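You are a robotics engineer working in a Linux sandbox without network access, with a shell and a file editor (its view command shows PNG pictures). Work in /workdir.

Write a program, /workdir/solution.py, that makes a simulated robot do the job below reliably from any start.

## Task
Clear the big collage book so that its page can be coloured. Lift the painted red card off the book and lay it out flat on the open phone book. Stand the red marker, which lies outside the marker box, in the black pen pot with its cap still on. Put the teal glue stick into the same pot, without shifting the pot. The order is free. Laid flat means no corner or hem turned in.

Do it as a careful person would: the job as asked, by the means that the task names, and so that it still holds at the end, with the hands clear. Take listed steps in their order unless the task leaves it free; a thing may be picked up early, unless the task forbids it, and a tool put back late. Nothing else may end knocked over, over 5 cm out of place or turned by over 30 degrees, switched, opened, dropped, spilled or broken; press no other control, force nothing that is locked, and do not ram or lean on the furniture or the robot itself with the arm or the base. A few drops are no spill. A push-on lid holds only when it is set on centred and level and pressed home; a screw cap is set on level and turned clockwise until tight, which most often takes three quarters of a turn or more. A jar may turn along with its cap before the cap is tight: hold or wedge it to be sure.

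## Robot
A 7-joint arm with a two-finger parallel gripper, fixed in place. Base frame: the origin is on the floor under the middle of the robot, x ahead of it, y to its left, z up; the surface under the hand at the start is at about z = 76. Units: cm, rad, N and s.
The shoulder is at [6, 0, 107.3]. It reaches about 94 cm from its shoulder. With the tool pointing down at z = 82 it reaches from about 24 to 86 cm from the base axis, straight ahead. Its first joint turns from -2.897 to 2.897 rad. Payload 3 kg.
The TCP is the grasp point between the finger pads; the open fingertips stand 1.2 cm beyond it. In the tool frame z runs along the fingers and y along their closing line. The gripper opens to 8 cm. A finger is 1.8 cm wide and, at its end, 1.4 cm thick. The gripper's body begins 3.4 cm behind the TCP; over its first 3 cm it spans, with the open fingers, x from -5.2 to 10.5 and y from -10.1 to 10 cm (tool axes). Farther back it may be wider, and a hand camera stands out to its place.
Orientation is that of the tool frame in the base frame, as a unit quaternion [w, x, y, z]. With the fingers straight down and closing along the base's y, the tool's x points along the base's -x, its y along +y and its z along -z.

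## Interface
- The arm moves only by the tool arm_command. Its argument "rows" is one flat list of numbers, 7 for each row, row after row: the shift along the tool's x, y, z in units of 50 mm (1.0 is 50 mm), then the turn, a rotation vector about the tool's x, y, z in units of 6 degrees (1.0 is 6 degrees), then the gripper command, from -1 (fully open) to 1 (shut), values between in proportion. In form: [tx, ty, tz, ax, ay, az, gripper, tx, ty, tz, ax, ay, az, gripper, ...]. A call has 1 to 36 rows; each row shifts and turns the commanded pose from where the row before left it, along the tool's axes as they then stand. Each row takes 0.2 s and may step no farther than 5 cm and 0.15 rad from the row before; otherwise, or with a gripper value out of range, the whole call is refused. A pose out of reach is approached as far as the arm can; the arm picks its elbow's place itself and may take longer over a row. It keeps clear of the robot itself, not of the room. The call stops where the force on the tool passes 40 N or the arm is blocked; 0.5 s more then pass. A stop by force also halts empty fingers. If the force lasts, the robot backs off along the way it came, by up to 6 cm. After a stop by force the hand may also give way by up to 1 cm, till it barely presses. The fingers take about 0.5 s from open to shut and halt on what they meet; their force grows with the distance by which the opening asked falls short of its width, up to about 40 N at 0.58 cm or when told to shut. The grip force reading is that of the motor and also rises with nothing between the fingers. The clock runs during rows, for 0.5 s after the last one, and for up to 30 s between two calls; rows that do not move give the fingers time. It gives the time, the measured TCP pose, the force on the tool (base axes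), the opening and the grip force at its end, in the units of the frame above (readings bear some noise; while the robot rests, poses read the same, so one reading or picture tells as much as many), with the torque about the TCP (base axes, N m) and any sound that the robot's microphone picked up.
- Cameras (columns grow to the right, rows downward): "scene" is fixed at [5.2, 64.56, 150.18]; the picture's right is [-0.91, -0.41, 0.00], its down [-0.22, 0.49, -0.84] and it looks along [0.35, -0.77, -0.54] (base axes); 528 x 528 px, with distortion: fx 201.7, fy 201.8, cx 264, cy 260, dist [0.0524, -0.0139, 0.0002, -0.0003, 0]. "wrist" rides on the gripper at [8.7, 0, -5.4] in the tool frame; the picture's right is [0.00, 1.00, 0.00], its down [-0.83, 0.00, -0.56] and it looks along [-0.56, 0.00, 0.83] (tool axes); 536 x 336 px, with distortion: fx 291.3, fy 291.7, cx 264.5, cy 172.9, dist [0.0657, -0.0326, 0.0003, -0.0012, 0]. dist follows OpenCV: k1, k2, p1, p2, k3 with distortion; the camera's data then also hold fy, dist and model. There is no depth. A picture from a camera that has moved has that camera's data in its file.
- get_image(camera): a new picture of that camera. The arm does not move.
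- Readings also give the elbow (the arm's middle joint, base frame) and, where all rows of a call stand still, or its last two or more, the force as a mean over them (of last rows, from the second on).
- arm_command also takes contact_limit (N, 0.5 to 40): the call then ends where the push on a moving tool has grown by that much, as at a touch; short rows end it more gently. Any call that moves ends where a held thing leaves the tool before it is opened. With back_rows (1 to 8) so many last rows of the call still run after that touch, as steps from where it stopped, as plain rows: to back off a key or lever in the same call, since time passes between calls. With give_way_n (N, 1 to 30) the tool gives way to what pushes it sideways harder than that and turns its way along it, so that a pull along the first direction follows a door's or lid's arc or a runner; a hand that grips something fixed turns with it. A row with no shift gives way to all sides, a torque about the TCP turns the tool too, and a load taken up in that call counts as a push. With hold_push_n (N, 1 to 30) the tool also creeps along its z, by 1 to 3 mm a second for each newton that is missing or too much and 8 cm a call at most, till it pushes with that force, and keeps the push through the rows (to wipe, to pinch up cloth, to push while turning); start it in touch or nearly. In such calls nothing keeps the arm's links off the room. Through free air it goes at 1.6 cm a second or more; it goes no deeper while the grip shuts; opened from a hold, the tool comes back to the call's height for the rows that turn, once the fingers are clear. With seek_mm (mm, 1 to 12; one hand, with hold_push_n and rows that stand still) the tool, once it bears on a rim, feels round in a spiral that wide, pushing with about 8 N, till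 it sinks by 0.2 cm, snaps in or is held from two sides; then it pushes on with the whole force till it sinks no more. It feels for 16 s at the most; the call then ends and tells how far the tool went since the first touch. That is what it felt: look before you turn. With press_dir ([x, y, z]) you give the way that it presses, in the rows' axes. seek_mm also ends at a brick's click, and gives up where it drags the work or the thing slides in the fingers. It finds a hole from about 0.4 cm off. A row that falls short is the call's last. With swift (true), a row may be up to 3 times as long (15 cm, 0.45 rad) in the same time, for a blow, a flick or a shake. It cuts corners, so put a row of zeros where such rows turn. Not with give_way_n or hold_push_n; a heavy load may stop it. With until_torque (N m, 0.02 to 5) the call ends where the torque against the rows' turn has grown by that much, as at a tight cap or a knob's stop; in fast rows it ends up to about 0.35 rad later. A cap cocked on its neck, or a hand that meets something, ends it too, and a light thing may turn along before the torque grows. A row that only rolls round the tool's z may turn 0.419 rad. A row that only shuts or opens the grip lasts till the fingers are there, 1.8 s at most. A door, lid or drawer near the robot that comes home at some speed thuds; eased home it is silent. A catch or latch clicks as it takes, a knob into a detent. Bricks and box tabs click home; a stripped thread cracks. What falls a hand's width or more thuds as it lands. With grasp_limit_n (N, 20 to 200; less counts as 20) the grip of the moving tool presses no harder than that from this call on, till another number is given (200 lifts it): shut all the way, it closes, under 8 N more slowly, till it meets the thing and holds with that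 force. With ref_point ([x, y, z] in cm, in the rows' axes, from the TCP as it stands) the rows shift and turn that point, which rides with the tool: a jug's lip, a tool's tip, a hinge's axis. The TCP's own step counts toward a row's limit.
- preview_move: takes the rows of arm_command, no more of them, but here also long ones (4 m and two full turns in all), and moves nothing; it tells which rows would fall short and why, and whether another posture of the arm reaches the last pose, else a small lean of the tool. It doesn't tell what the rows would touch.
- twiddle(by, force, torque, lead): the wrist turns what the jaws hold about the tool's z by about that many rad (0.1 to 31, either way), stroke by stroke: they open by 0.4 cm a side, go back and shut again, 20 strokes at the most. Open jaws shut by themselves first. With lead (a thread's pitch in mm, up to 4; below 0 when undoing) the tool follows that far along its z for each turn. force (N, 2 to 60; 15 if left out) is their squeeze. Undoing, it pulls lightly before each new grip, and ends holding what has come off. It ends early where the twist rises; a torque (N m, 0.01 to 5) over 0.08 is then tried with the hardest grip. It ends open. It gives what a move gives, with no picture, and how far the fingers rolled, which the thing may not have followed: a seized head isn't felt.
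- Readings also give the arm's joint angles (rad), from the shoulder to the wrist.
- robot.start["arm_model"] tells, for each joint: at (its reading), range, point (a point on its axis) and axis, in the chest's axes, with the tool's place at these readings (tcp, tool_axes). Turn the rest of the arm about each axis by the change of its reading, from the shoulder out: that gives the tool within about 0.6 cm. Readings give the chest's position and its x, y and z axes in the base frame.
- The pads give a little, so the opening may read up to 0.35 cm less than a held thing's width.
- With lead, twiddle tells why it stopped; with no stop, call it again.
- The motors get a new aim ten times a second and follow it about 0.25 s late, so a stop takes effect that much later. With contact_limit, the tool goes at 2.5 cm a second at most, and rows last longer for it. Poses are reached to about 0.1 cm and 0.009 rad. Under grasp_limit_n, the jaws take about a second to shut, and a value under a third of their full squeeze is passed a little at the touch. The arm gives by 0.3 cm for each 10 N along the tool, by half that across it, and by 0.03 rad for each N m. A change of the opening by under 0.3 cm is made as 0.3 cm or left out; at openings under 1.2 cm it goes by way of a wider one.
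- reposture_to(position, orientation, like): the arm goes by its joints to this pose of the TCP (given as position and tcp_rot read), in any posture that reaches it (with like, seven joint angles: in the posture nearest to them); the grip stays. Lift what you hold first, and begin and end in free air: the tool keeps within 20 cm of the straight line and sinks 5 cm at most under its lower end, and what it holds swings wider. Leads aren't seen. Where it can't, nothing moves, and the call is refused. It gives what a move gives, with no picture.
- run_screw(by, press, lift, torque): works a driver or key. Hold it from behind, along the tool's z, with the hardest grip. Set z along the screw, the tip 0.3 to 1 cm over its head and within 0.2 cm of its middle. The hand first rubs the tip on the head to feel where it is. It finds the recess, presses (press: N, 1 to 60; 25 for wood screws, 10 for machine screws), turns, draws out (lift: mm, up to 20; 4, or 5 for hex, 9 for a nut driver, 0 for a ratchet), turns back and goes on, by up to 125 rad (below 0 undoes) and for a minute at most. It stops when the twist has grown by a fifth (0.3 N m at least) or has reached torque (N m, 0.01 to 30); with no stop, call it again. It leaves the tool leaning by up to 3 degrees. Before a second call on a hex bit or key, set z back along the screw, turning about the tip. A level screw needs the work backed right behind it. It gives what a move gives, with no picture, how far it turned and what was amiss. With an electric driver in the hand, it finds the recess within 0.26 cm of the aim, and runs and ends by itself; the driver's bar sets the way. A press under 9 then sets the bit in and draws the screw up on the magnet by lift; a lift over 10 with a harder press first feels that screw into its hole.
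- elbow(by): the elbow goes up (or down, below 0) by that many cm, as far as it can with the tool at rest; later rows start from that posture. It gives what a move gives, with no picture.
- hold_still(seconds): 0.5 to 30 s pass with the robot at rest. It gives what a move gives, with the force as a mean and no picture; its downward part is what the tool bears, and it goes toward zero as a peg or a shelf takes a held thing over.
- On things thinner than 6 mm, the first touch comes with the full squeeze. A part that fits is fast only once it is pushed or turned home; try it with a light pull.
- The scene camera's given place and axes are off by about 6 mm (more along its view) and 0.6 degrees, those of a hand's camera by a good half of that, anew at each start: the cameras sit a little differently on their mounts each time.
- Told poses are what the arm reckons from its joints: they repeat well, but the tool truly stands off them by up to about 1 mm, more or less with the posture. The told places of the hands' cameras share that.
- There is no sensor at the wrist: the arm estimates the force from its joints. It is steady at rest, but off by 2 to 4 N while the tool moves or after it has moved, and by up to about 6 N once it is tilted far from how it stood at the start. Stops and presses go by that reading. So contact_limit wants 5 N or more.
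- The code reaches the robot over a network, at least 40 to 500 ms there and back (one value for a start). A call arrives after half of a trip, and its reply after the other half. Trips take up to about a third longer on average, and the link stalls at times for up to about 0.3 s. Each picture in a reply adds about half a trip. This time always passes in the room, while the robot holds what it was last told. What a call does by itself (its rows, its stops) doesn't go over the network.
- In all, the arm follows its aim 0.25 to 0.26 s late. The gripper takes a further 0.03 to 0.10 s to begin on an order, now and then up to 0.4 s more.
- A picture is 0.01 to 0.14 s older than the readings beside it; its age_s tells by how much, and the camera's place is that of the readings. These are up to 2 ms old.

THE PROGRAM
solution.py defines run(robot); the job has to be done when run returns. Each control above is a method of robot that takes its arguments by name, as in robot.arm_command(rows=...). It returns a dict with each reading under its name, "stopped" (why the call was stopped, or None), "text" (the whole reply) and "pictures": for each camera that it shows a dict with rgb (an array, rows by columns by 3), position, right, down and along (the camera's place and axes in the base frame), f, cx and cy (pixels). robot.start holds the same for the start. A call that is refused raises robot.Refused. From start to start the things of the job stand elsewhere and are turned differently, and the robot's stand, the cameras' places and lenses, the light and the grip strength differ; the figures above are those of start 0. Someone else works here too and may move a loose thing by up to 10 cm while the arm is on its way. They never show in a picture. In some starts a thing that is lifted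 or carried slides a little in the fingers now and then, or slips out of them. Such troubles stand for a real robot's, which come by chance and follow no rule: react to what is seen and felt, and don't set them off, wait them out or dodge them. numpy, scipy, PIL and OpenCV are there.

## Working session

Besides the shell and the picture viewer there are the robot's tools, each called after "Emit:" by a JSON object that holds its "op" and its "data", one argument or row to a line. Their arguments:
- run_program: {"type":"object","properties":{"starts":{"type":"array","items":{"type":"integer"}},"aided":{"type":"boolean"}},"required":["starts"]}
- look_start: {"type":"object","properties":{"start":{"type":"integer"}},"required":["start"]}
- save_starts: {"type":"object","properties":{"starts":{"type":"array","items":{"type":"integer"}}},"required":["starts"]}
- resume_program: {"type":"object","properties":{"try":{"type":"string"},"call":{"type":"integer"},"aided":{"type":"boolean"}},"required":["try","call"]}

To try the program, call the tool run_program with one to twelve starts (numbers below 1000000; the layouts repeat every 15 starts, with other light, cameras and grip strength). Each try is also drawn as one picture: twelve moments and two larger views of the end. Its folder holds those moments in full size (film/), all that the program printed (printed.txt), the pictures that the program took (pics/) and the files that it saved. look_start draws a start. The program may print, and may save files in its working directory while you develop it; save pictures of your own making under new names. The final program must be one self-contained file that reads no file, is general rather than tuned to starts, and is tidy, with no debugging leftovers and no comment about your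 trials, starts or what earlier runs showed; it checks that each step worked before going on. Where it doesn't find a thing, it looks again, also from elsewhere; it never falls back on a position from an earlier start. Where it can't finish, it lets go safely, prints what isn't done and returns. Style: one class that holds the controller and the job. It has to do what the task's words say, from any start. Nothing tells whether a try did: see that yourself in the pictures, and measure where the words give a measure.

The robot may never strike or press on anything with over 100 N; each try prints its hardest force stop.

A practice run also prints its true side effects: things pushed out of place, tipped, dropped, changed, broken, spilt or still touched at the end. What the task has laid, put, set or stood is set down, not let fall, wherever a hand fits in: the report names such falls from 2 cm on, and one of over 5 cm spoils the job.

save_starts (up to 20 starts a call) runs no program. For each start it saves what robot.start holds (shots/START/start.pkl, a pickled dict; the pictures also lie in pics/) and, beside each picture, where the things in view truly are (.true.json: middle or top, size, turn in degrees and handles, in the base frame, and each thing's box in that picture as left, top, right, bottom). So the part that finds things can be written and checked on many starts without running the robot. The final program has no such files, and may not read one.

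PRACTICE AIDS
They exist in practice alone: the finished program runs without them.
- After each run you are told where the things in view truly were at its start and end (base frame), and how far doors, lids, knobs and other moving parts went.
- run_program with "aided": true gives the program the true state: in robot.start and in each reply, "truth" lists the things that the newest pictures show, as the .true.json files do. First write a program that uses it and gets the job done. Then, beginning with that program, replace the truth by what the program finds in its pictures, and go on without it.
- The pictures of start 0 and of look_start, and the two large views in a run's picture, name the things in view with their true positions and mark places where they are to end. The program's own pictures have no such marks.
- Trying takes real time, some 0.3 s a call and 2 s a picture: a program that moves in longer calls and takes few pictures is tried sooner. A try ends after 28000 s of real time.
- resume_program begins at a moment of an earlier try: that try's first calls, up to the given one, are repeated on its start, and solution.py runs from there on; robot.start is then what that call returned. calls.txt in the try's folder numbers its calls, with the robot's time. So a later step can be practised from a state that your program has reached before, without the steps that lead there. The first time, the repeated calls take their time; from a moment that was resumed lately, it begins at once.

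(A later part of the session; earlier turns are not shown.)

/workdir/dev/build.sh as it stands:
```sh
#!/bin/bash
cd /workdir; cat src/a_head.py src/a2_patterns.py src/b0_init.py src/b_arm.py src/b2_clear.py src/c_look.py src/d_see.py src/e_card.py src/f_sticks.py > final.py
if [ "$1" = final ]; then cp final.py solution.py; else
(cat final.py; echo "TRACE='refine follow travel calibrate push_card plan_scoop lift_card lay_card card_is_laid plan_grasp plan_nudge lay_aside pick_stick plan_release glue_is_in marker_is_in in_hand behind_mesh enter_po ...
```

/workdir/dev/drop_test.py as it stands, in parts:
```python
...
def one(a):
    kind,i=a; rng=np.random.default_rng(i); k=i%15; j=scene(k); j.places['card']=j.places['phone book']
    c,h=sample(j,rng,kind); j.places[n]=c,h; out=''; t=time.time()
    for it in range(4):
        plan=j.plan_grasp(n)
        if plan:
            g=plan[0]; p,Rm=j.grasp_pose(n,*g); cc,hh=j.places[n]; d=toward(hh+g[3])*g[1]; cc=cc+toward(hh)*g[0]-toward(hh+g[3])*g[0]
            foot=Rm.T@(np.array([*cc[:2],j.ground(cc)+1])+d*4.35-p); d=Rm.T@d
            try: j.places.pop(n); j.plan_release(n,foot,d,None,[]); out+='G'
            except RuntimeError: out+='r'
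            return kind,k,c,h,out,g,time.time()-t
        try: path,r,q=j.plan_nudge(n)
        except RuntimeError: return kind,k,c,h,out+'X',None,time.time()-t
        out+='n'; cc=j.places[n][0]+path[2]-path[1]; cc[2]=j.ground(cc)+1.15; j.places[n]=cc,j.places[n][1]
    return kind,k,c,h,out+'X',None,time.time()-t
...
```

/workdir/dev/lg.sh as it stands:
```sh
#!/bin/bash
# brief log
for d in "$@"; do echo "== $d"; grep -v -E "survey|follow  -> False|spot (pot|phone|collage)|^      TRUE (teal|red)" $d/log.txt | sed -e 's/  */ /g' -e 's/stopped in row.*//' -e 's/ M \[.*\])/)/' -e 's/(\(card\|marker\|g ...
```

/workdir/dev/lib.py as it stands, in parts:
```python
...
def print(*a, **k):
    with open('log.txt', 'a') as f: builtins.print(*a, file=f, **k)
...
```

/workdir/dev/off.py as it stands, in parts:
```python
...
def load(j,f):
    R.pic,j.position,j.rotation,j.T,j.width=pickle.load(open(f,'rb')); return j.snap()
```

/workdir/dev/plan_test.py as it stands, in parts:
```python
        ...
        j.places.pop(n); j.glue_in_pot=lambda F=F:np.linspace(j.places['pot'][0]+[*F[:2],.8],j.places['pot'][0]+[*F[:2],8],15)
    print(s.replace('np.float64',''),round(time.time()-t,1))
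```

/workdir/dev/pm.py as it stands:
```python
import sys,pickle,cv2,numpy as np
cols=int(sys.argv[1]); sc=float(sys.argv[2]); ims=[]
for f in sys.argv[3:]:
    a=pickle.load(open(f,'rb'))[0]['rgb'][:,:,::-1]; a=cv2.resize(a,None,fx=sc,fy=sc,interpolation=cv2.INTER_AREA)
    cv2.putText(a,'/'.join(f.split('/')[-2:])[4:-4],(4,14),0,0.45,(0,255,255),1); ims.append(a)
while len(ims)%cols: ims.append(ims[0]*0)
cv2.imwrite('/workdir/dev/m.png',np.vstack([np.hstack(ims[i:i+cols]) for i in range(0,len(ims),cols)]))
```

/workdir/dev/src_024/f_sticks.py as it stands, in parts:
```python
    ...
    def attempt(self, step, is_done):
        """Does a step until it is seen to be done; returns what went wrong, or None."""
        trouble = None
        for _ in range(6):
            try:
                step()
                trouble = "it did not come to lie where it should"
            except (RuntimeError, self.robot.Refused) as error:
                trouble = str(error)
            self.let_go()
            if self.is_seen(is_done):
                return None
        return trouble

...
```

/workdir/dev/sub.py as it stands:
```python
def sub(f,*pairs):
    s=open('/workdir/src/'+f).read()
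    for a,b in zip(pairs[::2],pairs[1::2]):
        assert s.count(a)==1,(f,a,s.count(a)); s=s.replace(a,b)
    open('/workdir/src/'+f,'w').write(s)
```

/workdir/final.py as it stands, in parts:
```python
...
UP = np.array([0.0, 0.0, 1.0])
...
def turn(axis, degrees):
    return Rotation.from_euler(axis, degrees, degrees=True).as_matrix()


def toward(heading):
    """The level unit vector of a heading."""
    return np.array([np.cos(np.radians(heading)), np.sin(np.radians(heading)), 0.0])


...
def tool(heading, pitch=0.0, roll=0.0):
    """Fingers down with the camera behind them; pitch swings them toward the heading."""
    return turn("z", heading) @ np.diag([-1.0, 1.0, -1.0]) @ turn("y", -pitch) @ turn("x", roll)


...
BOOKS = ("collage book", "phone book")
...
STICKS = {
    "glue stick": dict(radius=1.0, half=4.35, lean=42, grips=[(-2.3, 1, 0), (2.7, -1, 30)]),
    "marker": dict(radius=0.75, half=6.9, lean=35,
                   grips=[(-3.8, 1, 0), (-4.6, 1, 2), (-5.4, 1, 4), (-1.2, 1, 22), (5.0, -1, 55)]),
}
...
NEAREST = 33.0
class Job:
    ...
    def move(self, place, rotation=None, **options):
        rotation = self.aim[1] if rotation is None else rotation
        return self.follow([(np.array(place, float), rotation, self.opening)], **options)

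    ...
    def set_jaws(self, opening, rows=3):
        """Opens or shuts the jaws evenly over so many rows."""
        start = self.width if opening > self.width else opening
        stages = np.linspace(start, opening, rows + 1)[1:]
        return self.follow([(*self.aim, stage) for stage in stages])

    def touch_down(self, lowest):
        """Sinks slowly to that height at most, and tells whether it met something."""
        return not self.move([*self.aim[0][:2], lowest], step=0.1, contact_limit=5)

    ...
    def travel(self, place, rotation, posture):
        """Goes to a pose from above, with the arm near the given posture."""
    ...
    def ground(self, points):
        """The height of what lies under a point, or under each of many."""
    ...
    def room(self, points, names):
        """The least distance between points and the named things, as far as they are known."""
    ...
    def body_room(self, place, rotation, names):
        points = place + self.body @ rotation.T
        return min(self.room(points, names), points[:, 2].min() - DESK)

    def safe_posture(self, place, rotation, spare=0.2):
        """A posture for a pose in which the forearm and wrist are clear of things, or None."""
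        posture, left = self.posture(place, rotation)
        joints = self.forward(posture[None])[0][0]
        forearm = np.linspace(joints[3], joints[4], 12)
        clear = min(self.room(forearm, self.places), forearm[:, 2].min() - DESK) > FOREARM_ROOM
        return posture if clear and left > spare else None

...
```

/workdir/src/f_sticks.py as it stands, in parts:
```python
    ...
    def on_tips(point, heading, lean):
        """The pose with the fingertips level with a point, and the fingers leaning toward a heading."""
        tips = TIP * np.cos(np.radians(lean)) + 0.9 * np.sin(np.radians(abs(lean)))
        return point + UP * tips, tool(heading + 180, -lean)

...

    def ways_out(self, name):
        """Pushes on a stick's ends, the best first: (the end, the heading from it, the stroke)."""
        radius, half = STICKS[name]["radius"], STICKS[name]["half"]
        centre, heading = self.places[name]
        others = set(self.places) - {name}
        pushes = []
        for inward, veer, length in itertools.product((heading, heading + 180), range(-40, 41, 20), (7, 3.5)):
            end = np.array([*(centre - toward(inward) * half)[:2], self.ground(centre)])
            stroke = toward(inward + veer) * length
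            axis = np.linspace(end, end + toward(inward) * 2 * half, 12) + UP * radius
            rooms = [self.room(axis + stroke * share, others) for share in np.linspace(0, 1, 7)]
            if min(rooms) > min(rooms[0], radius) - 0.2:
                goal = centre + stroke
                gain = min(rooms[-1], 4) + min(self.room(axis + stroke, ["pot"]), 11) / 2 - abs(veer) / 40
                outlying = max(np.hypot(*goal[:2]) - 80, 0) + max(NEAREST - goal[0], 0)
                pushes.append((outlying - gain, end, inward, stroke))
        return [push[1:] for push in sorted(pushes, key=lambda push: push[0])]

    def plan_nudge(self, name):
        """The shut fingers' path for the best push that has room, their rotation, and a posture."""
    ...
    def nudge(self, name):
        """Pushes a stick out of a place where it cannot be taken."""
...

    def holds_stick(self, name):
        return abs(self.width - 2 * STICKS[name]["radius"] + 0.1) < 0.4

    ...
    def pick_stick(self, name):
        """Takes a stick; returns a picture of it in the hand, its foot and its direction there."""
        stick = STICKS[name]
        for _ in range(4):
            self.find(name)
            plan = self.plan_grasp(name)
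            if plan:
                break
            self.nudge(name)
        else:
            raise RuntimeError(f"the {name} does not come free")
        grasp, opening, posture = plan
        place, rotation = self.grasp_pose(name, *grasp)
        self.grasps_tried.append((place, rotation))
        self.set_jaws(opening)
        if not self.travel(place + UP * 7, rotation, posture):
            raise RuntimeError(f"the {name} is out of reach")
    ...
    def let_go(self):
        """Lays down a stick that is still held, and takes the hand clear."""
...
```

```bash
cd /workdir; for s in 77 73; do dev/lg.sh runs/028_start$s | sed -n '/SCENE page /,$p' | grep -v -E "in_hand|refine|SOUND" | cut -c1-125; done; grep -n "TRUE pen" runs/028_start73/log.txt
```

```text
SCENE page [62.21 29.58 78.15] 291.8306896420541
RECOVER page
174s c91 p19 spot glue stick (0.82 [62.02 29.96 79.3 ] 112.50)
174s c91 p19 plan_grasp (glue stick) -> ((-2.30 1 42 0) 4.20 [0.24 0.75 0.07 1.76 0.89 0.95 0.82]) 
 stop 99 arm_command [63.31, 27.37, 79.61] [-1.8, -1.8, 0.9] 
195s c105 p21 pick_stick (glue stick) -> (pic [ 4.7 -0. 4.92] [ 0.74 -0. 0.67]) ([ 62.28 27.13 105.95] 1.83)
RESULT page OK 0
SCENE card [66.12 12.34 77.05] 349.89153048085717
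201s c107 p21 travel ([63.72 12.76 86.52]) -> False ([ 63.37 15.83 105.98] 1.83)
RECOVER card
216s c114 p23 spot glue stick (0.73 [66.42 16.74 78.15] 18.00)
216s c114 p23 plan_grasp (glue stick) -> ((-2.30 1 42 0) 4.20 [ 0.95 0.75 -0.6 2.03 2.55 0.33 0.96]) 
 stop 122 arm_command [63.83, 15.71, 78.56] [-1.7, 1.9, 1.4] 
240s c128 p25 pick_stick (glue stick) -> (pic [ 4.65 -0. 4.88] [ 0.74 -0. 0.67]) ([ 63.85 15.75 106. ] 1.84)
RESULT card OK 0
SCENE edge [46.4 42.45 78.15] 90.5
258s c138 p26 spot glue stick (0.74 [46.26 42.76 77.15] 88.00)
 shove 4.800000000000002
RECOVER edge
292s c153 p28 spot glue stick (0.72 [49.8 42.6 77.15] 92.50)
292s c153 p28 plan_grasp (glue stick) -> None 
292s c153 plan_nudge (glue stick) RAISED RuntimeError('there is no room to take the glue stick')
292s c153 pick_stick (glue stick) RAISED RuntimeError('there is no room to take the glue stick')
298s c157 p29 spot glue stick (0.71 [49.77 42.68 77.15] 92.00)
298s c157 p29 plan_grasp (glue stick) -> None 
298s c157 plan_nudge (glue stick) RAISED RuntimeError('there is no room to take the glue stick')
298s c157 pick_stick (glue stick) RAISED RuntimeError('there is no room to take the glue stick')
305s c161 p30 spot glue stick (0.71 [49.79 42.66 77.15] 92.00)
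305s c161 p30 plan_grasp (glue stick) -> None 
305s c161 plan_nudge (glue stick) RAISED RuntimeError('there is no room to take the glue stick')
305s c161 pick_stick (glue stick) RAISED RuntimeError('there is no room to take the glue stick')
311s c165 p31 spot glue stick (0.71 [49.75 42.7 77.15] 92.00)
311s c165 p31 plan_grasp (glue stick) -> None 
311s c165 plan_nudge (glue stick) RAISED RuntimeError('there is no room to take the glue stick')
311s c165 pick_stick (glue stick) RAISED RuntimeError('there is no room to take the glue stick')
317s c169 p32 spot glue stick (0.70 [49.74 42.63 77.15] 92.00)
317s c169 p32 plan_grasp (glue stick) -> None 
317s c169 plan_nudge (glue stick) RAISED RuntimeError('there is no room to take the glue stick')
317s c169 pick_stick (glue stick) RAISED RuntimeError('there is no room to take the glue stick')
323s c173 p33 spot glue stick (0.71 [49.75 42.62 77.15] 92.00)
323s c173 p33 plan_grasp (glue stick) -> None 
323s c173 plan_nudge (glue stick) RAISED RuntimeError('there is no room to take the glue stick')
323s c173 pick_stick (glue stick) RAISED RuntimeError('there is no room to take the glue stick')
329s c177 p34 spot glue stick (0.71 [49.77 42.65 77.15] 92.00)
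329s c177 p34 plan_grasp (glue stick) -> None 
329s c177 plan_nudge (glue stick) RAISED RuntimeError('there is no room to take the glue stick')
329s c177 pick_stick (glue stick) RAISED RuntimeError('there is no room to take the glue stick')
335s c181 p35 spot glue stick (0.71 [49.78 42.64 77.15] 92.50)
335s c181 p35 plan_grasp (glue stick) -> None 
335s c181 plan_nudge (glue stick) RAISED RuntimeError('there is no room to take the glue stick')
335s c181 pick_stick (glue stick) RAISED RuntimeError('there is no room to take the glue stick')
RESULT edge FAIL 8
SCENE page [62.5 34.88 78.15] 150.05585551127365
RECOVER page
199s c93 p19 spot glue stick (0.74 [62.38 34.94 79.3 ] 150.00)
199s c93 p19 plan_grasp (glue stick) -> ((-2.30 1 42 0) 4.20 [0.33 1.07 0.06 1.12 0.5 1.47 0.71]) 
 stop 101 arm_command [64.57, 33.97, 79.6] [-2.2, 0.1, 1.7] 
223s c107 p21 pick_stick (glue stick) -> (pic [ 4.61 -0. 4.85] [ 0.74 -0. 0.67]) ([ 60.05 31.67 105.92] 1.86)
RESULT page OK 0
SCENE card [67.84 12.02 77.05] 293.68063127653176
RECOVER card
250s c118 p23 spot glue stick (0.84 [68.02 11.89 78.15] 291.50)
250s c118 p23 plan_grasp (glue stick) -> ((-2.30 1 42 0) 4.20 [ 0.34 0.74 0.04 1.8 -1.04 0.93 -0.78]) 
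 stop 126 arm_command [66.95, 14.22, 78.6] [0.3, 0.0, -0.4] 
274s c132 p25 pick_stick (glue stick) -> (pic [ 4.77 -0. 4.99] [ 0.74 -0. 0.67]) ([ 66.56 13.82 105.94] 1.82)
RESULT card OK 0
SCENE edge [46.48 35.6 78.15] 91.0
294s c142 p26 spot glue stick (0.75 [46.38 35.9 77.15] 91.50)
 shove 4.800000000000002
RECOVER edge
332s c157 p28 spot glue stick (0.73 [50.35 35.83 77.15] 92.50)
332s c157 p28 plan_grasp (glue stick) -> None 
332s c157 p28 plan_nudge (glue stick) -> (([49.76 28.67 77.63] [49.72 29.66 77.63] [44.99 34.83 77.63])) 
 stop 163 arm_command [49.8, 28.6, 77.54] [0.7, 0.0, 1.3] 
369s c171 p29 spot glue stick (0.80 [49.57 38.06 77.15] 78.00)
369s c171 p29 plan_grasp (glue stick) -> None 
369s c171 p29 plan_nudge (glue stick) -> (([48.26 31.9 77.63] [48.47 32.88 77.63] [45.18 39.06 77.63])) 
 stop 177 arm_command [48.27, 31.81, 77.52] [-0.1, -1.9, 0.3] 
410s c185 p30 spot glue stick (0.84 [48.66 43.47 77.15] 64.50)
411s c187 p31 spot glue stick (0.82 [48.64 43.39 77.15] 64.00)
411s c187 p31 plan_grasp (glue stick) -> ((-2.30 1 40 0) 3.30 [ 1.09 0.63 -0.27 2.08 2.29 0.38 0.73]) 
 stop 195 arm_command [47.78, 41.17, 77.8] [0.4, 1.1, 2.4] 
436s c201 p33 pick_stick (glue stick) -> (pic [ 4.68 -0. 4.69] [0.77 0. 0.64]) ([ 47.73 41.09 105.98] 1.86)
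RESULT edge OK 0
SCENE touch [33.1 34.96 76.4 ] 170
454s c210 p34 spot glue stick (0.85 [33.16 35.07 77.15] 171.00)
 shove 9.999999999999996
 stop 216 arm_command [33.01, 34.18, 78.91] [-0.2, -0.7, 1.0] 
RECOVER touch
493s c226 p37 spot glue stick (0.85 [32.87 33.15 77.15] 170.00)
493s c226 p37 plan_grasp (glue stick) -> ((-2.30 1 42 0) 4.20 [ 0.71 0.53 -0.05 2.2 0.64 1.06 0.33]) 
 stop 234 arm_command [35.23, 32.91, 77.48] [-1.2, -0.8, 1.4] 
517s c240 p39 pick_stick (glue stick) -> (pic [ 4.61 -0. 4.84] [ 0.74 -0. 0.67]) ([ 35.17 32.83 106.05] 1.85)
RESULT touch OK 0
SCENE near [30.32 35.2 76.4 ] 180
533s c249 p40 spot glue stick (0.85 [30.19 35.1 77.15] 179.00)
 shove 8.8
RECOVER near
583s c266 p43 spot glue stick (0.87 [30.17 27.31 77.15] 178.50)
583s c266 p43 plan_grasp (glue stick) -> ((-3.04 1 42 20) 6.02 [0.65 0.5 0.04 2.25 0.25 1.1 0.17]) 
 TRUE pen pot [33.0, 14.4, 80.9] 55.0 0 in tool 
 stop 274 arm_command [33.42, 27.24, 77.49] [-1.1, -1.4, 0.7] 
608s c280 p45 pick_stick (glue stick) -> (pic [5.25 0. 5.42] [ 0.74 -0. 0.67]) ([ 33.2 27.41 106.04] 1.81)
RESULT near OK 0
SCENE corner [86.12 28.29 78.15] 49
627s c290 p46 spot glue stick (0.74 [87.06 29.28 77.15] 50.00)
628s c292 p47 spot glue stick (0.80 [87.09 29.27 77.15] 49.50)
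 shove 0
RECOVER corner
640s c296 p49 spot glue stick (0.79 [87.13 29.26 77.15] 49.50)
640s c296 p49 plan_grasp (glue stick) -> ((-2.30 1 34 0) 4.20 [ 0.51 1.26 -0.34 1. 1.11 0.59 1.9 ]) 
 stop 304 arm_command [85.23, 27.01, 77.8] [0.9, 2.6, 1.3] 
666s c310 p51 pick_stick (glue stick) -> (pic [ 5.24 -0. 4.25] [0.83 0. 0.56]) ([ 64.82 20.6 105.85] 1.85)
RESULT corner OK 0
SCENE page2 [61.06 31.85 78.15] 157.10488359285728
RECOVER page2
691s c321 p53 spot glue stick (0.76 [60.97 32.26 79.3 ] 156.00)
691s c321 p53 plan_grasp (glue stick) -> ((-2.30 1 42 0) 4.20 [0.32 1.03 0.05 1.19 0.45 1.49 0.61]) 
 stop 329 arm_command [63.21, 31.26, 79.6] [-1.8, -0.3, 2.4] 
716s c335 p55 pick_stick (glue stick) -> (pic [4.61 0. 4.85] [ 0.74 -0. 0.67]) ([ 60.75 30.25 105.96] 1.85)
RESULT page2 OK 0
755s c353 p60 spot glue stick (0.86 [ 40.01 -10.02 77.15] 200.00)
755s c353 p60 plan_grasp (glue stick) -> ((2.70 -1 16 0) 4.20 [ 0.12 0.27 -0.29 2.71 1.95 0.22 0.71]) 
 stop 361 arm_command [37.34, -10.97, 77.43] [0.1, 0.3, 2.1] 
781s c367 p62 pick_stick (glue stick) -> (pic [6.67 0. 2.36] [0.96 0. 0.28]) ([ 37.54 -11.08 105.98] 1.82)
781s c368 p63 plan_release (glue stick [6.68 0. 2.43] [0.96 0. 0.28] None ()) -> (120 [32.88 14.78 86.39]) 
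786s c370 p63 travel ([32.88 14.78 98.19]) -> False ([ 35.69 -0.26 106.01] 1.82)
786s c370 p63 enter_pot (glue stick (pic [6.67 0. 2.36] [0.96 0. 0.28]) None (120)) -> False 
787s c372 p63 travel ([34.34 25.92 99.93]) -> False ([ 35.6 -0.27 106.13] 1.82)
787s c374 p65 plan_release (glue stick [6.62 0. 2.48] [0.96 0. 0.29] None (120)) -> (165 [32.81 14.45 86.35]) 
792s c376 p65 travel ([32.81 14.45 98.15]) -> False ([ 35.37 0.81 106.17] 1.82)
792s c376 p65 enter_pot (glue stick (pic [6.67 0. 2.36] [0.96 0. 0.28]) None (120 165)) -> False 
794s c378 p65 travel ([34.48 25.81 99.93]) -> False ([ 35.29 0.72 106.24] 1.82)
795s c381 p66 travel ([34.48 25.81 99.93]) -> False ([ 35.28 0.72 106.24] 1.82)
797s c384 p67 travel ([34.34 25.71 99.93]) -> False ([ 35.2 0.67 106.39] 1.82)
799s c387 p68 travel ([34.48 25.81 99.93]) -> False ([ 35.14 0.61 106.41] 1.82)
801s c390 p69 travel ([ 52.92 24.68 114.77]) -> False ([ 35.23 0.54 106.48] 1.82)
807s c393 p70 travel ([34.48 25.85 99.93]) -> False ([ 35.19 0.5 106.53] 1.82)
809s c396 p71 travel ([34.42 25.85 99.93]) -> False ([ 35.14 0.41 106.65] 1.82)
811s c399 p72 travel ([ 41.35 23.88 115.53]) -> False ([ 35.13 0.4 106.76] 1.82)
823s c404 p75 plan_release (glue stick [ 6.54 -0. 2.38] [0.96 0. 0.28] None (120 165)) -> (240 [32.9 14.11 86.45]) 
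844s c411 p77 behind_mesh glue stick -> True 
844s c411 p77 enter_pot (glue stick (pic [6.67 0. 2.36] [0.96 0. 0.28]) None (120 165)) -> True 
862s c420 p78 glue_is_in () -> True 
871s c426 p80 spot marker (0.94 [42.31 54.92 76.9 ] 179.50)
871s c426 p80 plan_grasp (marker) -> ((-3.80 1 11 0) 3.70 [0.88 0.87 0.04 1.52 0.16 0.87 0.8 ]) 
 stop 434 arm_command [46.42, 54.92, 77.38] [-0.5, -1.1, 0.4] 
895s c440 p82 pick_stick (marker) -> (pic [10.43 0. 2.67] [ 0.98 -0. 0.19]) ([ 43.9 51.92 105.94] 1.46)
895s c441 p83 plan_release (marker [10.43 0. 2.67] [ 0.98 -0. 0.19] M ()) -> (255 [31.86 15.32 87.64]) 
915s c447 p85 behind_mesh marker -> True 
915s c447 p85 enter_pot (marker (pic [10.43 0. 2.67] [ 0.98 -0. 0.19]) M ()) -> True 
936s c458 p87 marker_is_in () -> True 
RESULT pot None None
110:      TRUE pen pot [33.0, 14.4, 80.9] 55.0 0  in tool 
```

```bash
cd /workdir; sed -n '104,114p' runs/028_start73/log.txt | cut -c1-220; echo; grep -n -A12 "^781s c368" runs/028_start73/log.txt | cut -c1-250; grep -n "limit at 40" runs/028_start73/log.txt; echo; grep -B3 -A2 "^201s c107" runs/028_start77/log.txt | cut -c1-250; sed -n '103,108p' runs/028_start77/calls.txt;  sed -n '364,372p' runs/028_start73/calls.txt; cat runs/028_start73/printed.txt; python3 dev/pm.py 2 1 runs/028_start73/p43.pkl runs/028_start73/p44.pkl runs/028_start73/p45.pkl runs/028_start73/p64.pkl
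```

```text
RECOVER near
      TRUE teal glue stick [30.1, 27.3, 77.0] -91.0 90  in tool 
568s p41 survey (68, 25) {'card': 0.87, 'collage book': 0.87, 'phone book': 0.7, 'marker': 0.9, 'pot': 0.62}
575s p42 survey (42, 30) {'card': 0.87, 'collage book': 0.87, 'phone book': 0.7, 'marker': 0.9, 'pot': 0.62, 'glue stick': 0.84}
583s c266 p43 spot glue stick (0.87 [30.17 27.31 77.15] 178.50)
583s c266 p43 plan_grasp (glue stick) -> ((-3.04 1 42 20) 6.02 [0.65 0.5  0.04 2.25 0.25 1.1  0.17]) 
      TRUE pen pot [33.0, 14.4, 80.9] 55.0 0  in tool 
591s c271 p44 refine (glue stick pic [30.17 27.31 77.15] 178.50) -> (0.87 [30.2  27.38 77.15] 179.00) 
   stop 274 arm_command [33.42, 27.24, 77.49] [-1.1, -1.4, 0.7] stopped in row 16: the force on the tool changed by as much as was ask
599s c274 p44 follow  -> False ([33.42 27.24 77.49] 6.01)
      TRUE teal glue stick [29.6, 25.9, 77.0] -70.0 90  in tool [ 2.56 -0.03  3.2 ]

156:781s c368 p63 in_hand (glue stick pic pic [6.67 0.   2.36] [0.96 0.   0.28]) -> ([6.68 0.   2.43] [0.96 0.   0.28]) 
157:781s c368 p63 plan_release (glue stick [6.68 0.   2.43] [0.96 0.   0.28] None ()) -> (120 [32.88 14.78 86.39] M [ 0.09  0.06 -0.01  2.74  0.96  1.14 -2.8 ]) 
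158-786s c370 p63 follow  -> False ([ 35.69  -0.26 106.01] 1.82)
159-786s c370 p63 travel ([32.88 14.78 98.19] M [ 0.09  0.06 -0.01  2.74  0.96  1.14 -2.8 ]) -> False ([ 35.69  -0.26 106.01] 1.82)
160-786s c370 p63 enter_pot (glue stick (pic [6.67 0.   2.36] [0.96 0.   0.28]) None (120)) -> False 
161-787s c372 p63 follow  -> False ([ 35.6   -0.27 106.13] 1.82)
162-787s c372 p63 travel ([34.34 25.92 99.93] M [ 0.66 -0.16  0.02  2.4   0.12  1.31  0.22]) -> False ([ 35.6   -0.27 106.13] 1.82)
163-      TRUE teal glue stick [37.8, -0.4, 104.3] -119.0 61  in tool [2.56 0.02 1.29]
164-787s c373 p64 spot pot (0.48 [33.17 14.35 76.4 ] 0.00)
165-787s c374 p65 in_hand (glue stick pic pic [6.67 0.   2.36] [0.96 0.   0.28]) -> ([6.62 0.   2.48] [0.96 0.   0.29]) 
166-787s c374 p65 plan_release (glue stick [6.62 0.   2.48] [0.96 0.   0.29] None (120)) -> (165 [32.81 14.45 86.35] M [ 0.22  0.22  0.03  2.47  0.41  1.36 -2.92]) 
167-792s c376 p65 follow  -> False ([ 35.37   0.81 106.17] 1.82)
168-792s c376 p65 travel ([32.81 14.45 98.15] M [ 0.22  0.22  0.03  2.47  0.41  1.36 -2.92]) -> False ([ 35.37   0.81 106.17] 1.82)
169-792s c376 p65 enter_pot (glue stick (pic [6.67 0.   2.36] [0.96 0.   0.28]) None (120 165)) -> False 
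87:   stop 216 arm_command [33.01, 34.18, 78.91] [-0.2, -0.7, 1.0] stopped in row 11: the force on the tool passed its limit at 40 N (the

195s c105 p21 pick_stick (glue stick) -> (pic [ 4.7  -0.    4.92] [ 0.74 -0.    0.67]) ([ 62.28  27.13 105.95] 1.83)
RESULT page OK 0
SCENE card [66.12 12.34 77.05] 349.89153048085717
201s c107 p21 follow  -> False ([ 63.37  15.83 105.98] 1.83)
201s c107 p21 travel ([63.72 12.76 86.52] M [-0.03  0.6   0.22  2.09 -2.24  0.41 -0.69]) -> False ([ 63.37  15.83 105.98] 1.83)
   SOUND 108 None
RECOVER card
103 192.5 s arm_command
104 193.8 s arm_command
105 195.3 s arm_command
106 200.8 s arm_command
107 202.6 s arm_command
108 204.2 s arm_command
364 776.2 s get_image
365 778.2 s arm_command
366 779.8 s arm_command
367 781.4 s arm_command
368 781.7 s get_image
369 786.0 s arm_command
370 787.3 s arm_command
371 787.6 s get_image
372 788.1 s get_image
```

View /workdir/dev/m.png

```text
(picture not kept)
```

```bash
cd /workdir; for s in 68; do dev/lg.sh runs/028_start$s | sed -n '/SCENE page /,$p' | grep -v -E "in_hand|refine|SOUND|pick_stick .* ->| stop .*arm_command .*[0-9]\] $" | cut -c1-125; done
```

```text
SCENE page [61.1 34.67 78.15] 324.1500015980907
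RECOVER page
176s c91 p19 spot glue stick (0.71 [60.93 34.8 79.3 ] 141.50)
176s c91 p19 plan_grasp (glue stick) -> ((-2.30 1 42 0) 4.20 [0.33 0.95 0.06 1.36 0.59 1.3 0.74]) 
RESULT page OK 0
SCENE card [69.05 16.09 77.05] 321.3727796742182
RECOVER card
222s c117 p23 spot glue stick (0.76 [69.36 16.05 78.15] 324.00)
222s c117 p23 plan_grasp (glue stick) -> ((-2.30 1 42 0) 4.20 [ 0.34 0.68 0.01 1.93 -1.48 0.59 -0.86]) 
RESULT card OK 0
SCENE edge [46.46 35.54 78.15] 90.5
259s c140 p26 spot glue stick (0.77 [46.41 35.42 77.15] 270.00)
 shove 4.800000000000002
RECOVER edge
294s c155 p28 spot glue stick (0.68 [50.68 35.44 77.15] 270.50)
294s c155 p28 plan_grasp (glue stick) -> None 
294s c155 p28 plan_nudge (glue stick) -> (([49.84 28.31 77.63] [49.83 29.31 77.63] [45.29 34.63 77.63])) 
328s c169 p29 spot glue stick (0.71 [50.6 36.42 77.15] 269.50)
328s c169 p29 plan_grasp (glue stick) -> None 
328s c169 p29 plan_nudge (glue stick) -> (([49.64 29.3 77.63] [49.65 30.3 77.63] [45.2 35.7 77.63])) 
362s c183 p30 spot glue stick (0.73 [50.54 37.6 77.15] 268.50)
362s c183 p30 plan_grasp (glue stick) -> None 
362s c183 p30 plan_nudge (glue stick) -> (([49.46 30.5 77.63] [49.48 31.5 77.63] [45.12 36.98 77.63])) 
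396s c197 p31 spot glue stick (0.86 [49.26 41.2 77.15] 250.50)
397s c199 p32 spot glue stick (0.85 [49.26 41.12 77.15] 250.00)
397s c199 p32 plan_grasp (glue stick) -> None 
397s c199 p32 plan_nudge (glue stick) -> (([47.11 35.2 77.63] [47.45 36.14 77.63] [45.06 42.71 77.63])) 
429s c210 pick_stick (glue stick) RAISED RuntimeError('the glue stick does not come free')
437s c214 p33 spot glue stick (0.83 [48.37 46.92 77.15] 239.00)
438s c216 p34 spot glue stick (0.84 [48.35 46.84 77.15] 239.00)
438s c216 p34 plan_grasp (glue stick) -> ((2.70 -1 40 0) 4.20 [ 1.28 0.7 -0.39 2.01 2.38 0.33 0.85]) 
RESULT edge OK 1
SCENE touch [43.93 32.82 76.4 ] 170
481s c240 p37 spot glue stick (0.86 [43.99 33.23 77.15] 169.00)
 shove 10.199999999999996
RECOVER touch
524s c256 p39 spot glue stick (0.44 [100.14 -5.59 77.15] 308.50)
537s c262 p41 spot glue stick (0.84 [42.38 24.41 77.15] 169.50)
537s c262 p41 plan_grasp (glue stick) -> ((3.04 -1 42 -20) 5.12 [ 0.76 0.37 0.05 2.53 -1.54 0.73 -0.36]) 
RESULT touch OK 0
SCENE near [41.15 33.06 76.4 ] 180
575s c286 p44 spot glue stick (0.83 [41.35 33.27 77.15] 180.50)
576s c288 p45 spot glue stick (0.83 [41.32 33.19 77.15] 180.50)
 shove 8.8
RECOVER near
620s c305 p48 spot glue stick (0.85 [41.17 25.21 77.15] 179.00)
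620s c305 p48 plan_grasp (glue stick) -> ((3.04 -1 42 -20) 6.02 [ 0.77 0.35 0.05 2.58 -1.72 0.69 -0.33]) 
RESULT near OK 0
SCENE corner [86.02 27.89 78.15] 49
662s c329 p51 spot glue stick (0.74 [86.24 28.12 77.15] 228.00)
664s c331 p52 spot glue stick (0.79 [86.24 28.08 77.15] 228.00)
 shove 0
RECOVER corner
675s c335 p54 spot glue stick (0.80 [86.13 28. 77.15] 228.00)
675s c335 p54 plan_grasp (glue stick) -> ((1.52 -1 15 -20) 6.02 [ 0.24 1.3 0.16 0.82 -0.14 0.77 -3.28]) 
RESULT corner OK 0
SCENE page2 [65.3 31.71 78.15] 280.57261091807203
RECOVER page2
726s c360 p58 spot glue stick (0.78 [65.1 31.16 79.3 ] 101.50)
726s c360 p58 plan_grasp (glue stick) -> ((-2.30 1 42 0) 4.20 [ 0.35 0.77 -0.04 1.72 1.07 0.9 0.89]) 
RESULT page2 OK 0
776s c388 p63 spot glue stick (0.44 [ 92.37 -11.85 77.15] 92.50)
791s c394 p65 spot glue stick (0.84 [ 39.85 -10.15 77.15] 197.00)
791s c394 p65 plan_grasp (glue stick) -> ((2.70 -1 16 0) 4.20 [ 0.13 0.27 -0.29 2.71 2. 0.22 0.72]) 
815s c409 p68 plan_release (glue stick [6.5 0. 2.75] [ 0.94 -0. 0.34] None ()) -> (90 [41.1 17.75 86.37]) 
819s c411 p68 travel ([41.1 17.75 98.17]) -> False ([ 38.26 -2.66 106. ] 1.84)
819s c411 p68 enter_pot (glue stick (pic [ 6.77 -0. 2.39] [ 0.96 -0. 0.28]) None (90)) -> False 
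820s c413 p68 travel ([42.56 28.55 99.93]) -> False ([ 38.25 -2.66 106.01] 1.84)
820s c415 p70 plan_release (glue stick [ 6.78 -0. 2.46] [ 0.96 -0. 0.28] None (90)) -> (135 [41.55 16.61 86.73]) 
823s c417 p70 travel ([41.55 16.61 98.53]) -> False ([ 38.28 -2.49 106.06] 1.84)
823s c417 p70 enter_pot (glue stick (pic [ 6.77 -0. 2.39] [ 0.96 -0. 0.28]) None (90 135)) -> False 
824s c419 p70 travel ([42.78 28.34 99.93]) -> False ([ 38.28 -2.49 106.07] 1.84)
824s c421 p72 plan_release (glue stick [ 6.94 -0. 2.24] [ 0.97 -0. 0.25] None (90 135)) -> (240 [41.29 17.07 86.61]) 
839s c428 p74 behind_mesh glue stick -> True 
839s c428 p74 enter_pot (glue stick (pic [ 6.77 -0. 2.39] [ 0.96 -0. 0.28]) None (90 135)) -> True 
854s c437 p75 glue_is_in () -> True 
858s c441 p77 spot marker (0.92 [42.3 54.77 76.9 ] 178.00)
858s c441 p77 plan_grasp (marker) -> ((-3.80 1 11 0) 3.70 [0.85 0.86 0.07 1.54 0.14 0.86 0.84]) 
880s c456 p80 plan_release (marker [10.31 0. 2.57] [0.98 0. 0.19] M ()) -> (90 [39.7 18.24 87.69]) 
897s c462 p82 behind_mesh marker -> True 
897s c462 p82 enter_pot (marker (pic [10.29 0. 2.64] [0.98 0. 0.19]) M ()) -> True 
914s c473 p84 marker_is_in () -> True 
RESULT pot None None
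```

```bash
cd /workdir; cat > dev/e16.py <<'E'
def run(robot):
    import pickle
    st=pickle.load(open('/workdir/shots/0/start.pkl','rb')) if False else None
    print(robot.start.keys()); print(robot.start['joint angles'],robot.start['position'])
    rot=turn('z',120)@tool(0,74-13)
    def go(p,r,like):
        x,y,z,w=Rotation.from_matrix(r).as_quat().tolist()
        try:
            o=robot.reposture_to(position=p,orientation=[w,x,y,z],**({'like':like} if like else {})); print('ok',o['position'],o['joint angles'],o['time_s']); return True
        except robot.Refused as e: print('REF',e)
    go([32.88,14.78,106],rot,[0.09,0.06,-0.01,2.74,0.96,1.14,-2.8])
    go([50,0,106],tool(0),[0,0,0,2.2,0,1,0])
    go([32.88,14.78,106],rot,[0.09,0.06,-0.01,2.74,0.96,1.14,-2.8])
E
cp solution.py /tmp/sol_keep.py; cat final.py dev/e16.py > solution.py
```

```text
(no output)
```

Emit:
{"op": "resume_program", "data": {
  "try": "028_start73",
  "call": 367
}}

```text
start 73: the program ran to its end; ended at 790 s after 3 calls; force stops 1, the hardest at 40 N; side effects: glue stick is still touched; glue stick/cap is still touched; picture: runs/029_start73/film.png
truly, at the start (base frame, cm): painted red card middle [65.0, 38.2, 78.2], its own corners [[57.9, 48.1, 78.1], [58.0, 28.1, 78.1], [72.2, 28.3, 78.1], [72.0, 48.2, 78.1]], 100% lying open; open phone book top [65.1, 14.6, 77.0], turned -90.0 degrees; red marker middle [42.0, 55.0, 76.9], turned -87.0 degrees; pot top [30.3, 19.2, 76.4], turned 54.0 degrees; teal glue stick middle [83.6, 23.8, 77.3], turned 153.0 degrees; pen pot middle [30.3, 19.2, 80.9], turned 54.0 degrees
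truly, at the end (base frame, cm): painted red card middle [65.2, 13.9, 77.1], its own corners [[75.2, 20.9, 77.0], [55.3, 21.1, 77.0], [55.1, 6.9, 77.0], [75.1, 6.7, 77.0]], 100% lying open; open phone book top [65.1, 14.6, 77.0], turned -90.0 degrees; red marker middle [42.0, 55.0, 76.9], turned -87.0 degrees; pot top [33.0, 14.4, 76.4], turned 55.0 degrees; teal glue stick middle [32.9, 14.7, 103.2], turned -176.0 degrees; pen pot middle [33.0, 14.4, 80.9], turned 55.0 degrees; cap of the teal glue stick middle [32.5, 15.4, 106.4], turned -175.0 degrees; knob of the teal glue stick middle [33.3, 14.0, 99.5], turned to 173.8 degrees (shut 0.0, open 720.0); striped paper tape middle [59.5, 2.3, 76.7], turned -90.0 degrees; top page of the phone book middle [65.1, 14.6, 77.0], its own corners [[51.4, 24.0, 77.0], [51.1, 5.4, 77.0], [78.8, 5.1, 77.0], [79.1, 23.7, 77.0]], 100% lying open; old phone book middle [65.5, 15.5, 77.0], turned -90.0 degrees
truly, parts that move: quilt page of the glue book turns from 0 (shut) to 180 (open) degrees: -0 at the start, -0 to -0 on the way, -0 at the end; second page of the glue book turns from 0 (shut) to 180 (open) degrees: -0 at the start, -0 to -0 on the way, -0 at the end; third page of the glue book turns from 0 (shut) to 180 (open) degrees: -0 at the start, -0 to -0 on the way, -0 at the end; tuck flap of the marker box turns from 0 (shut) to 90 (open) degrees: 94 at the start, 94 to 94 on the way, 94 at the end; lid of the marker box turns from 0 (shut) to 180 (open) degrees: 74 at the start, 74 to 74.1 on the way, 74.1 at the end; knob of the teal glue stick turns from 0 (shut) to 720 (open) degrees: 180 at the start, 173.8 to 180.4 on the way, 173.8 at the end; knob of the plum glue stick turns from 0 (shut) to 720 (open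) degrees: 180 at the start, 180 to 180 on the way, 180 at the end; stapler arm turns from 0 (shut) to 7 (open) degrees: -0 at the start, -0 to -0 on the way, -0 at the end
dict_keys(['stopped', 'text', 'time_s', 'position', 'tcp_rot', 'force', 'wrist_torque', 'gripper_width', 'grasp_force', 'joint angles', 'elbow', "joints allow a turn about the tool's z of", 'chest position', 'chest axes', 'stops so far', 'pictures', 'arm_model'])
[-0.984, -0.918, 0.532, 2.822, 0.73, 1.101, 1.881] [37.54, -11.07, 105.98]
REF it found no way there; nothing moved
ok [50.0, -0.04, 105.98] [0.0, -0.309, -0.003, 2.435, 0.003, 1.018, -0.002] 785.2
ok [32.87, 14.83, 105.98] [0.094, -0.438, -0.12, 2.688, 0.812, 1.59, -2.386] 789.6
```

```bash
cd /workdir; cp src/f_sticks.py dev/f_sticks_endpush.py; cat > /tmp/ed5.py <<'E'
exec(open('dev/sub.py').read())
s=open('src/f_sticks.py').read()
a=s.index('    def ways_out'); b=s.index('    def holds_stick')
new='''    def plan_roll(self, name):
        """A stroke over a stick toward its roomier side: first and last place, rotation, posture."""
        radius, half = STICKS[name]["radius"], STICKS[name]["half"]
        centre, heading = self.places[name]
        others = set(self.places) - {name}
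        axis = centre + np.outer(np.linspace(-half, half, 12), toward(heading))

        def gain(way):
            rolled = axis + way * 2
            outlying = max(np.linalg.norm(rolled[:, :2], axis=1).mean() - 80, 0)
            return (min(self.room(rolled, others), 3) + min(self.room(rolled, ["pot"]), 11) / 2 - outlying / 2
                    - 10 * (rolled[:, 0].min() < NEAREST - 9))

        way = max(toward(heading + 90), toward(heading - 90), key=gain)
        strokes = itertools.product((0, -0.35, 0.35, -0.7, 0.7), (0, 20, -22, 42), range(0, 360, 15))
        for along, lean, swing in strokes:
            top = centre + toward(heading) * along * half
            top[2] = self.ground(centre) + 2 * radius
            place, rotation = self.on_tips(top, heading + swing, lean)
            fingers = self.fingers(0) @ rotation.T
            tips = fingers[fingers[:, 2] < fingers[:, 2].min() + 0.05]
            start = place - (tips.mean(0) * [1, 1, 0] + way * 0.5)
            path = np.linspace(start, start + way * 4.5, 3)
            if all(self.body_room(at - UP * 0.5, rotation, others) > 0.4
                   and self.room(at + fingers, others - set(BOOKS)) > 0.15 for at in path):
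                posture = self.safe_posture(start, rotation, 0.12)
                if posture is not None and self.posture(start + UP * 16, rotation)[1] > 0.05:
                    return start, path[-1], rotation, posture
        raise RuntimeError(f"there is no room to take the {name}")

    def roll(self, name):
        """Rolls a stick under the shut fingertips, away from where it cannot be taken."""
        start, end, rotation, posture = self.plan_roll(name)
        self.set_jaws(0)
        if self.travel(start + UP * 7, rotation, posture) and self.move(start + UP, contact_limit=6):
            self.touch_down(start[2] - 0.5)
            self.move([*end[:2], self.position[2]], rotation, step=0.15, hold_push_n=3,
                      press_dir=(rotation.T @ -UP).tolist())
        self.let_go()

'''
open('src/f_sticks.py','w').write((s[:a]+new+s[b:]).replace('self.nudge(name)','self.roll(name)'))
s=open('dev/drop_test.py').read()
s=s.replace("path,r,q=j.plan_nudge(n)","a,b,r,q=j.plan_roll(n)").replace("path[2]-path[1]","(b-a)*2/4.5").replace("range(4)","range(6)")
open('dev/drop_test.py','w').write(s)
E
python3 /tmp/ed5.py; sed -i 's/plan_nudge/plan_roll reposture/' dev/build.sh; dev/build.sh; (OMP_NUM_THREADS=1 OPENBLAS_NUM_THREADS=1 timeout 1500 python3 dev/drop_test.py 60 pot touch book far 2>&1 | sed 's/np.float64//g' | cut -c1-200) > /tmp/dt.txt & sleep 575; cat /tmp/dt.txt
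```

```text
(no output)
```

```bash
sleep 420; cat /tmp/dt.txt; ps aux | grep drop_test | head -4
```

```text
pot Counter({'G': 44, 'nG': 9, 'X': 3, 'r': 2, 'nr': 1, 'nX': 1}) tmax 6.0 Counter({(2.7, 0): 28, (-2.3, 0): 15, ((3.0), 20): 3, ((-3.0), 0): 2, ((-3.0), -20): 2, ((-1.5), 0): 2, ((-3.0), 20): 2, ((0.
   6 [26.44 10.67] r 29 dpot [-8.96 -7.03] 281 X None
   3 [24.12 14.04] r 28 dpot [-6.98 -4.36] 92 X None
   13 [24.3  15.54] r 29 dpot [-6.   -3.66] 302 nX None
   0 [25.12  7.63] r 26 dpot [-7.18 -4.87] 287 X None
touch Counter({'nG': 32, 'X': 11, 'nnG': 9, 'nr': 7, 'nX': 1}) tmax 5.5 Counter({(2.7, 0): 14, (-2.3, 0): 12, ((-3.0), 0): 4, ((3.0), 20): 4, ((-3.0), -20): 4, ((-3.0), 20): 4, ((3.0), -20): 3, ((3.0)
   2 [28.11 45.6 ] r 54 dpot [0.81 5.6 ] 197 nX None
   4 [25.73 34.57] r 43 dpot [-2.37  4.87] 46 X None
   7 [43.27 43.95] r 62 dpot [ 5.07 -1.75] 233 X None
   7 [40.67 50.26] r 65 dpot [2.47 4.56] -18 X None
   9 [36.9  29.39] r 47 dpot [-4.2   2.89] 56 X None
   11 [38.93 52.7 ] r 66 dpot [-0.77  5.2 ] 174 X None
   0 [27.46 14.2 ] r 31 dpot [-4.84  1.7 ] 244 X None
   3 [27.08 14.93] r 31 dpot [-4.02 -3.47] 115 X None
   10 [31.05 14.34] r 34 dpot [-4.25 -3.86] 340 X None
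   3 [26.24 16.47] r 31 dpot [-4.86 -1.93] 124 X None
   4 [24.26 26.26] r 36 dpot [-3.84 -3.44] 304 X None
   8 [37.56 12.7 ] r 40 dpot [-3.54 -4.5 ] 169 X None
book Counter({'nnnnnnX': 24, 'nnG': 21, 'nnX': 9, 'nX': 5, 'X': 1}) tmax 50.9 Counter({(-2.3, 0): 12, ((3.0), -40): 6, ((-3.0), -40): 2, (2.7, 0): 1})
   0 [87.69 13.16] r 89 dpot [55.39  0.66] 91 nnnnnnX None
   2 [82.61 27.84] r 87 dpot [ 55.31 -12.16] 91 nnnnnnX None
   4 [82.36 56.87] r 100 dpot [54.26 27.17] -89 X None
   5 [50.13 37.08] r 62 dpot [13.23 -2.52] -89 nnnnnnX None
   6 [82.58 34.72] r 90 dpot [47.18 17.02] 91 nnnnnnX None
   7 [82.43 42.86] r 93 dpot [44.23 -2.84] -89 nnX None
   9 [82.49 39.41] r 91 dpot [41.39 12.91] 91 nnX None
   11 [82.49 39.37] r 91 dpot [42.79 -8.13] 91 nnX None
   12 [87.64 26.13] r 91 dpot [41.84 10.33] -89 nnnnnnX None
   13 [82.42 43.56] r 93 dpot [52.12 24.36] -89 nnX None
   14 [82.46 46.4 ] r 95 dpot [42.76 19.  ] 91 nX None
   0 [87.58 19.23] r 90 dpot [55.28  6.73] -89 nnnnnnX None
   1 [82.67 29.23] r 88 dpot [46.27  0.13] 91 nnnnnnX None
   5 [82.46 41.22] r 92 dpot [45.56  1.62] -89 nnX None
   6 [82.37 46.51] r 95 dpot [46.97 28.81] 91 nX None
   7 [82.67 29.12] r 88 dpot [ 44.47 -16.58] 91 nnnnnnX None
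   8 [82.58 34.33] r 89 dpot [41.48 17.13] 91 nnnnnnX None
   9 [82.5  38.84] r 91 dpot [41.4  12.34] 91 nnnnnnX None
   11 [82.68 28.7 ] r 88 dpot [ 42.98 -18.8 ] 91 nnnnnnX None
   12 [87.6  28.21] r 92 dpot [41.8  12.41] 91 nnnnnnX None
   14 [82.52 42.73] r 93 dpot [42.82 15.33] -89 nnX None
   0 [87.67 14.19] r 89 dpot [55.37  1.69] 91 nnnnnnX None
   2 [82.57 29.89] r 88 dpot [ 55.27 -10.11] -89 nnnnnnX None
   3 [82.58 29.53] r 88 dpot [51.48 11.13] -89 nnnnnnX None
   5 [82.38 46.04] r 94 dpot [45.48  6.44] 91 nX None
   6 [82.53 37.56] r 91 dpot [47.13 19.86] -89 nnnnnnX None
   7 [82.68 28.72] r 88 dpot [ 44.48 -16.98] -89 nnnnnnX None
   8 [82.55 36.11] r 90 dpot [41.45 18.91] 91 nnnnnnX None
   9 [82.43 43.17] r 93 dpot [41.33 16.67] -89 nnX None
   12 [87.41 39.51] r 96 dpot [41.61 23.71] 91 nX None
   14 [82.56 40.46] r 92 dpot [42.86 13.06] 91 nnX None
   0 [87.44 27.62] r 92 dpot [55.14 15.12] -89 nnnnnnX None
   1 [50.21 32.23] r 60 dpot [13.81  3.13] 91 nnnnnnX None
   2 [82.54 31.65] r 88 dpot [55.24 -8.35] -89 nnnnnnX None
   4 [82.57 45.18] r 94 dpot [54.47 15.48] -89 nnX None
   5 [82.51 38.3 ] r 91 dpot [45.61 -1.3 ] -89 nnnnnnX None
   8 [82.59 33.97] r 89 dpot [41.49 16.77] -89 nnnnnnX None
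   9 [82.55 36.45] r 90 dpot [41.45  9.95] 91 nnnnnnX None
   12 [87.41 39.17] r 96 dpot [41.61 23.37] 91 nX None
far Counter({'G': 46, 'X': 7, 'nnG': 3, 'nG': 1, 'nnnnnnX': 1, 'r': 1, 'nX': 1}) tmax 65.4 Counter({(-2.3, 0): 19, (2.7, 0): 16, ((-3.0), -40): 2, ((-3.0), -20): 2, ((3.0), 40): 2, ((3.0), -20): 2, ((
   2 [94.4  25.76] r 98 dpot [ 67.1  -14.24] 33 X None
   12 [94.88 23.35] r 98 dpot [49.08  7.55] 90 X None
   4 [89.56 36.4 ] r 97 dpot [61.46  6.7 ] 151 X None
   5 [90.82 32.28] r 96 dpot [53.92 -7.32] 101 X None
   12 [93.26 24.69] r 96 dpot [47.46  8.89] 251 X None
   5 [88.23 30.8 ] r 93 dpot [51.33 -8.8 ] 122 nnnnnnX None
   4 [91.9  35.33] r 98 dpot [63.8   5.63] 131 X None
   12 [91.36 28.25] r 96 dpot [45.56 12.45] 246 nX None
   14 [93.21 40.43] r 102 dpot [53.51 13.03] 212 X None
agent     6671  0.0  0.0   4320  2640 ?        S    23:58   0:00 grep drop_test
```

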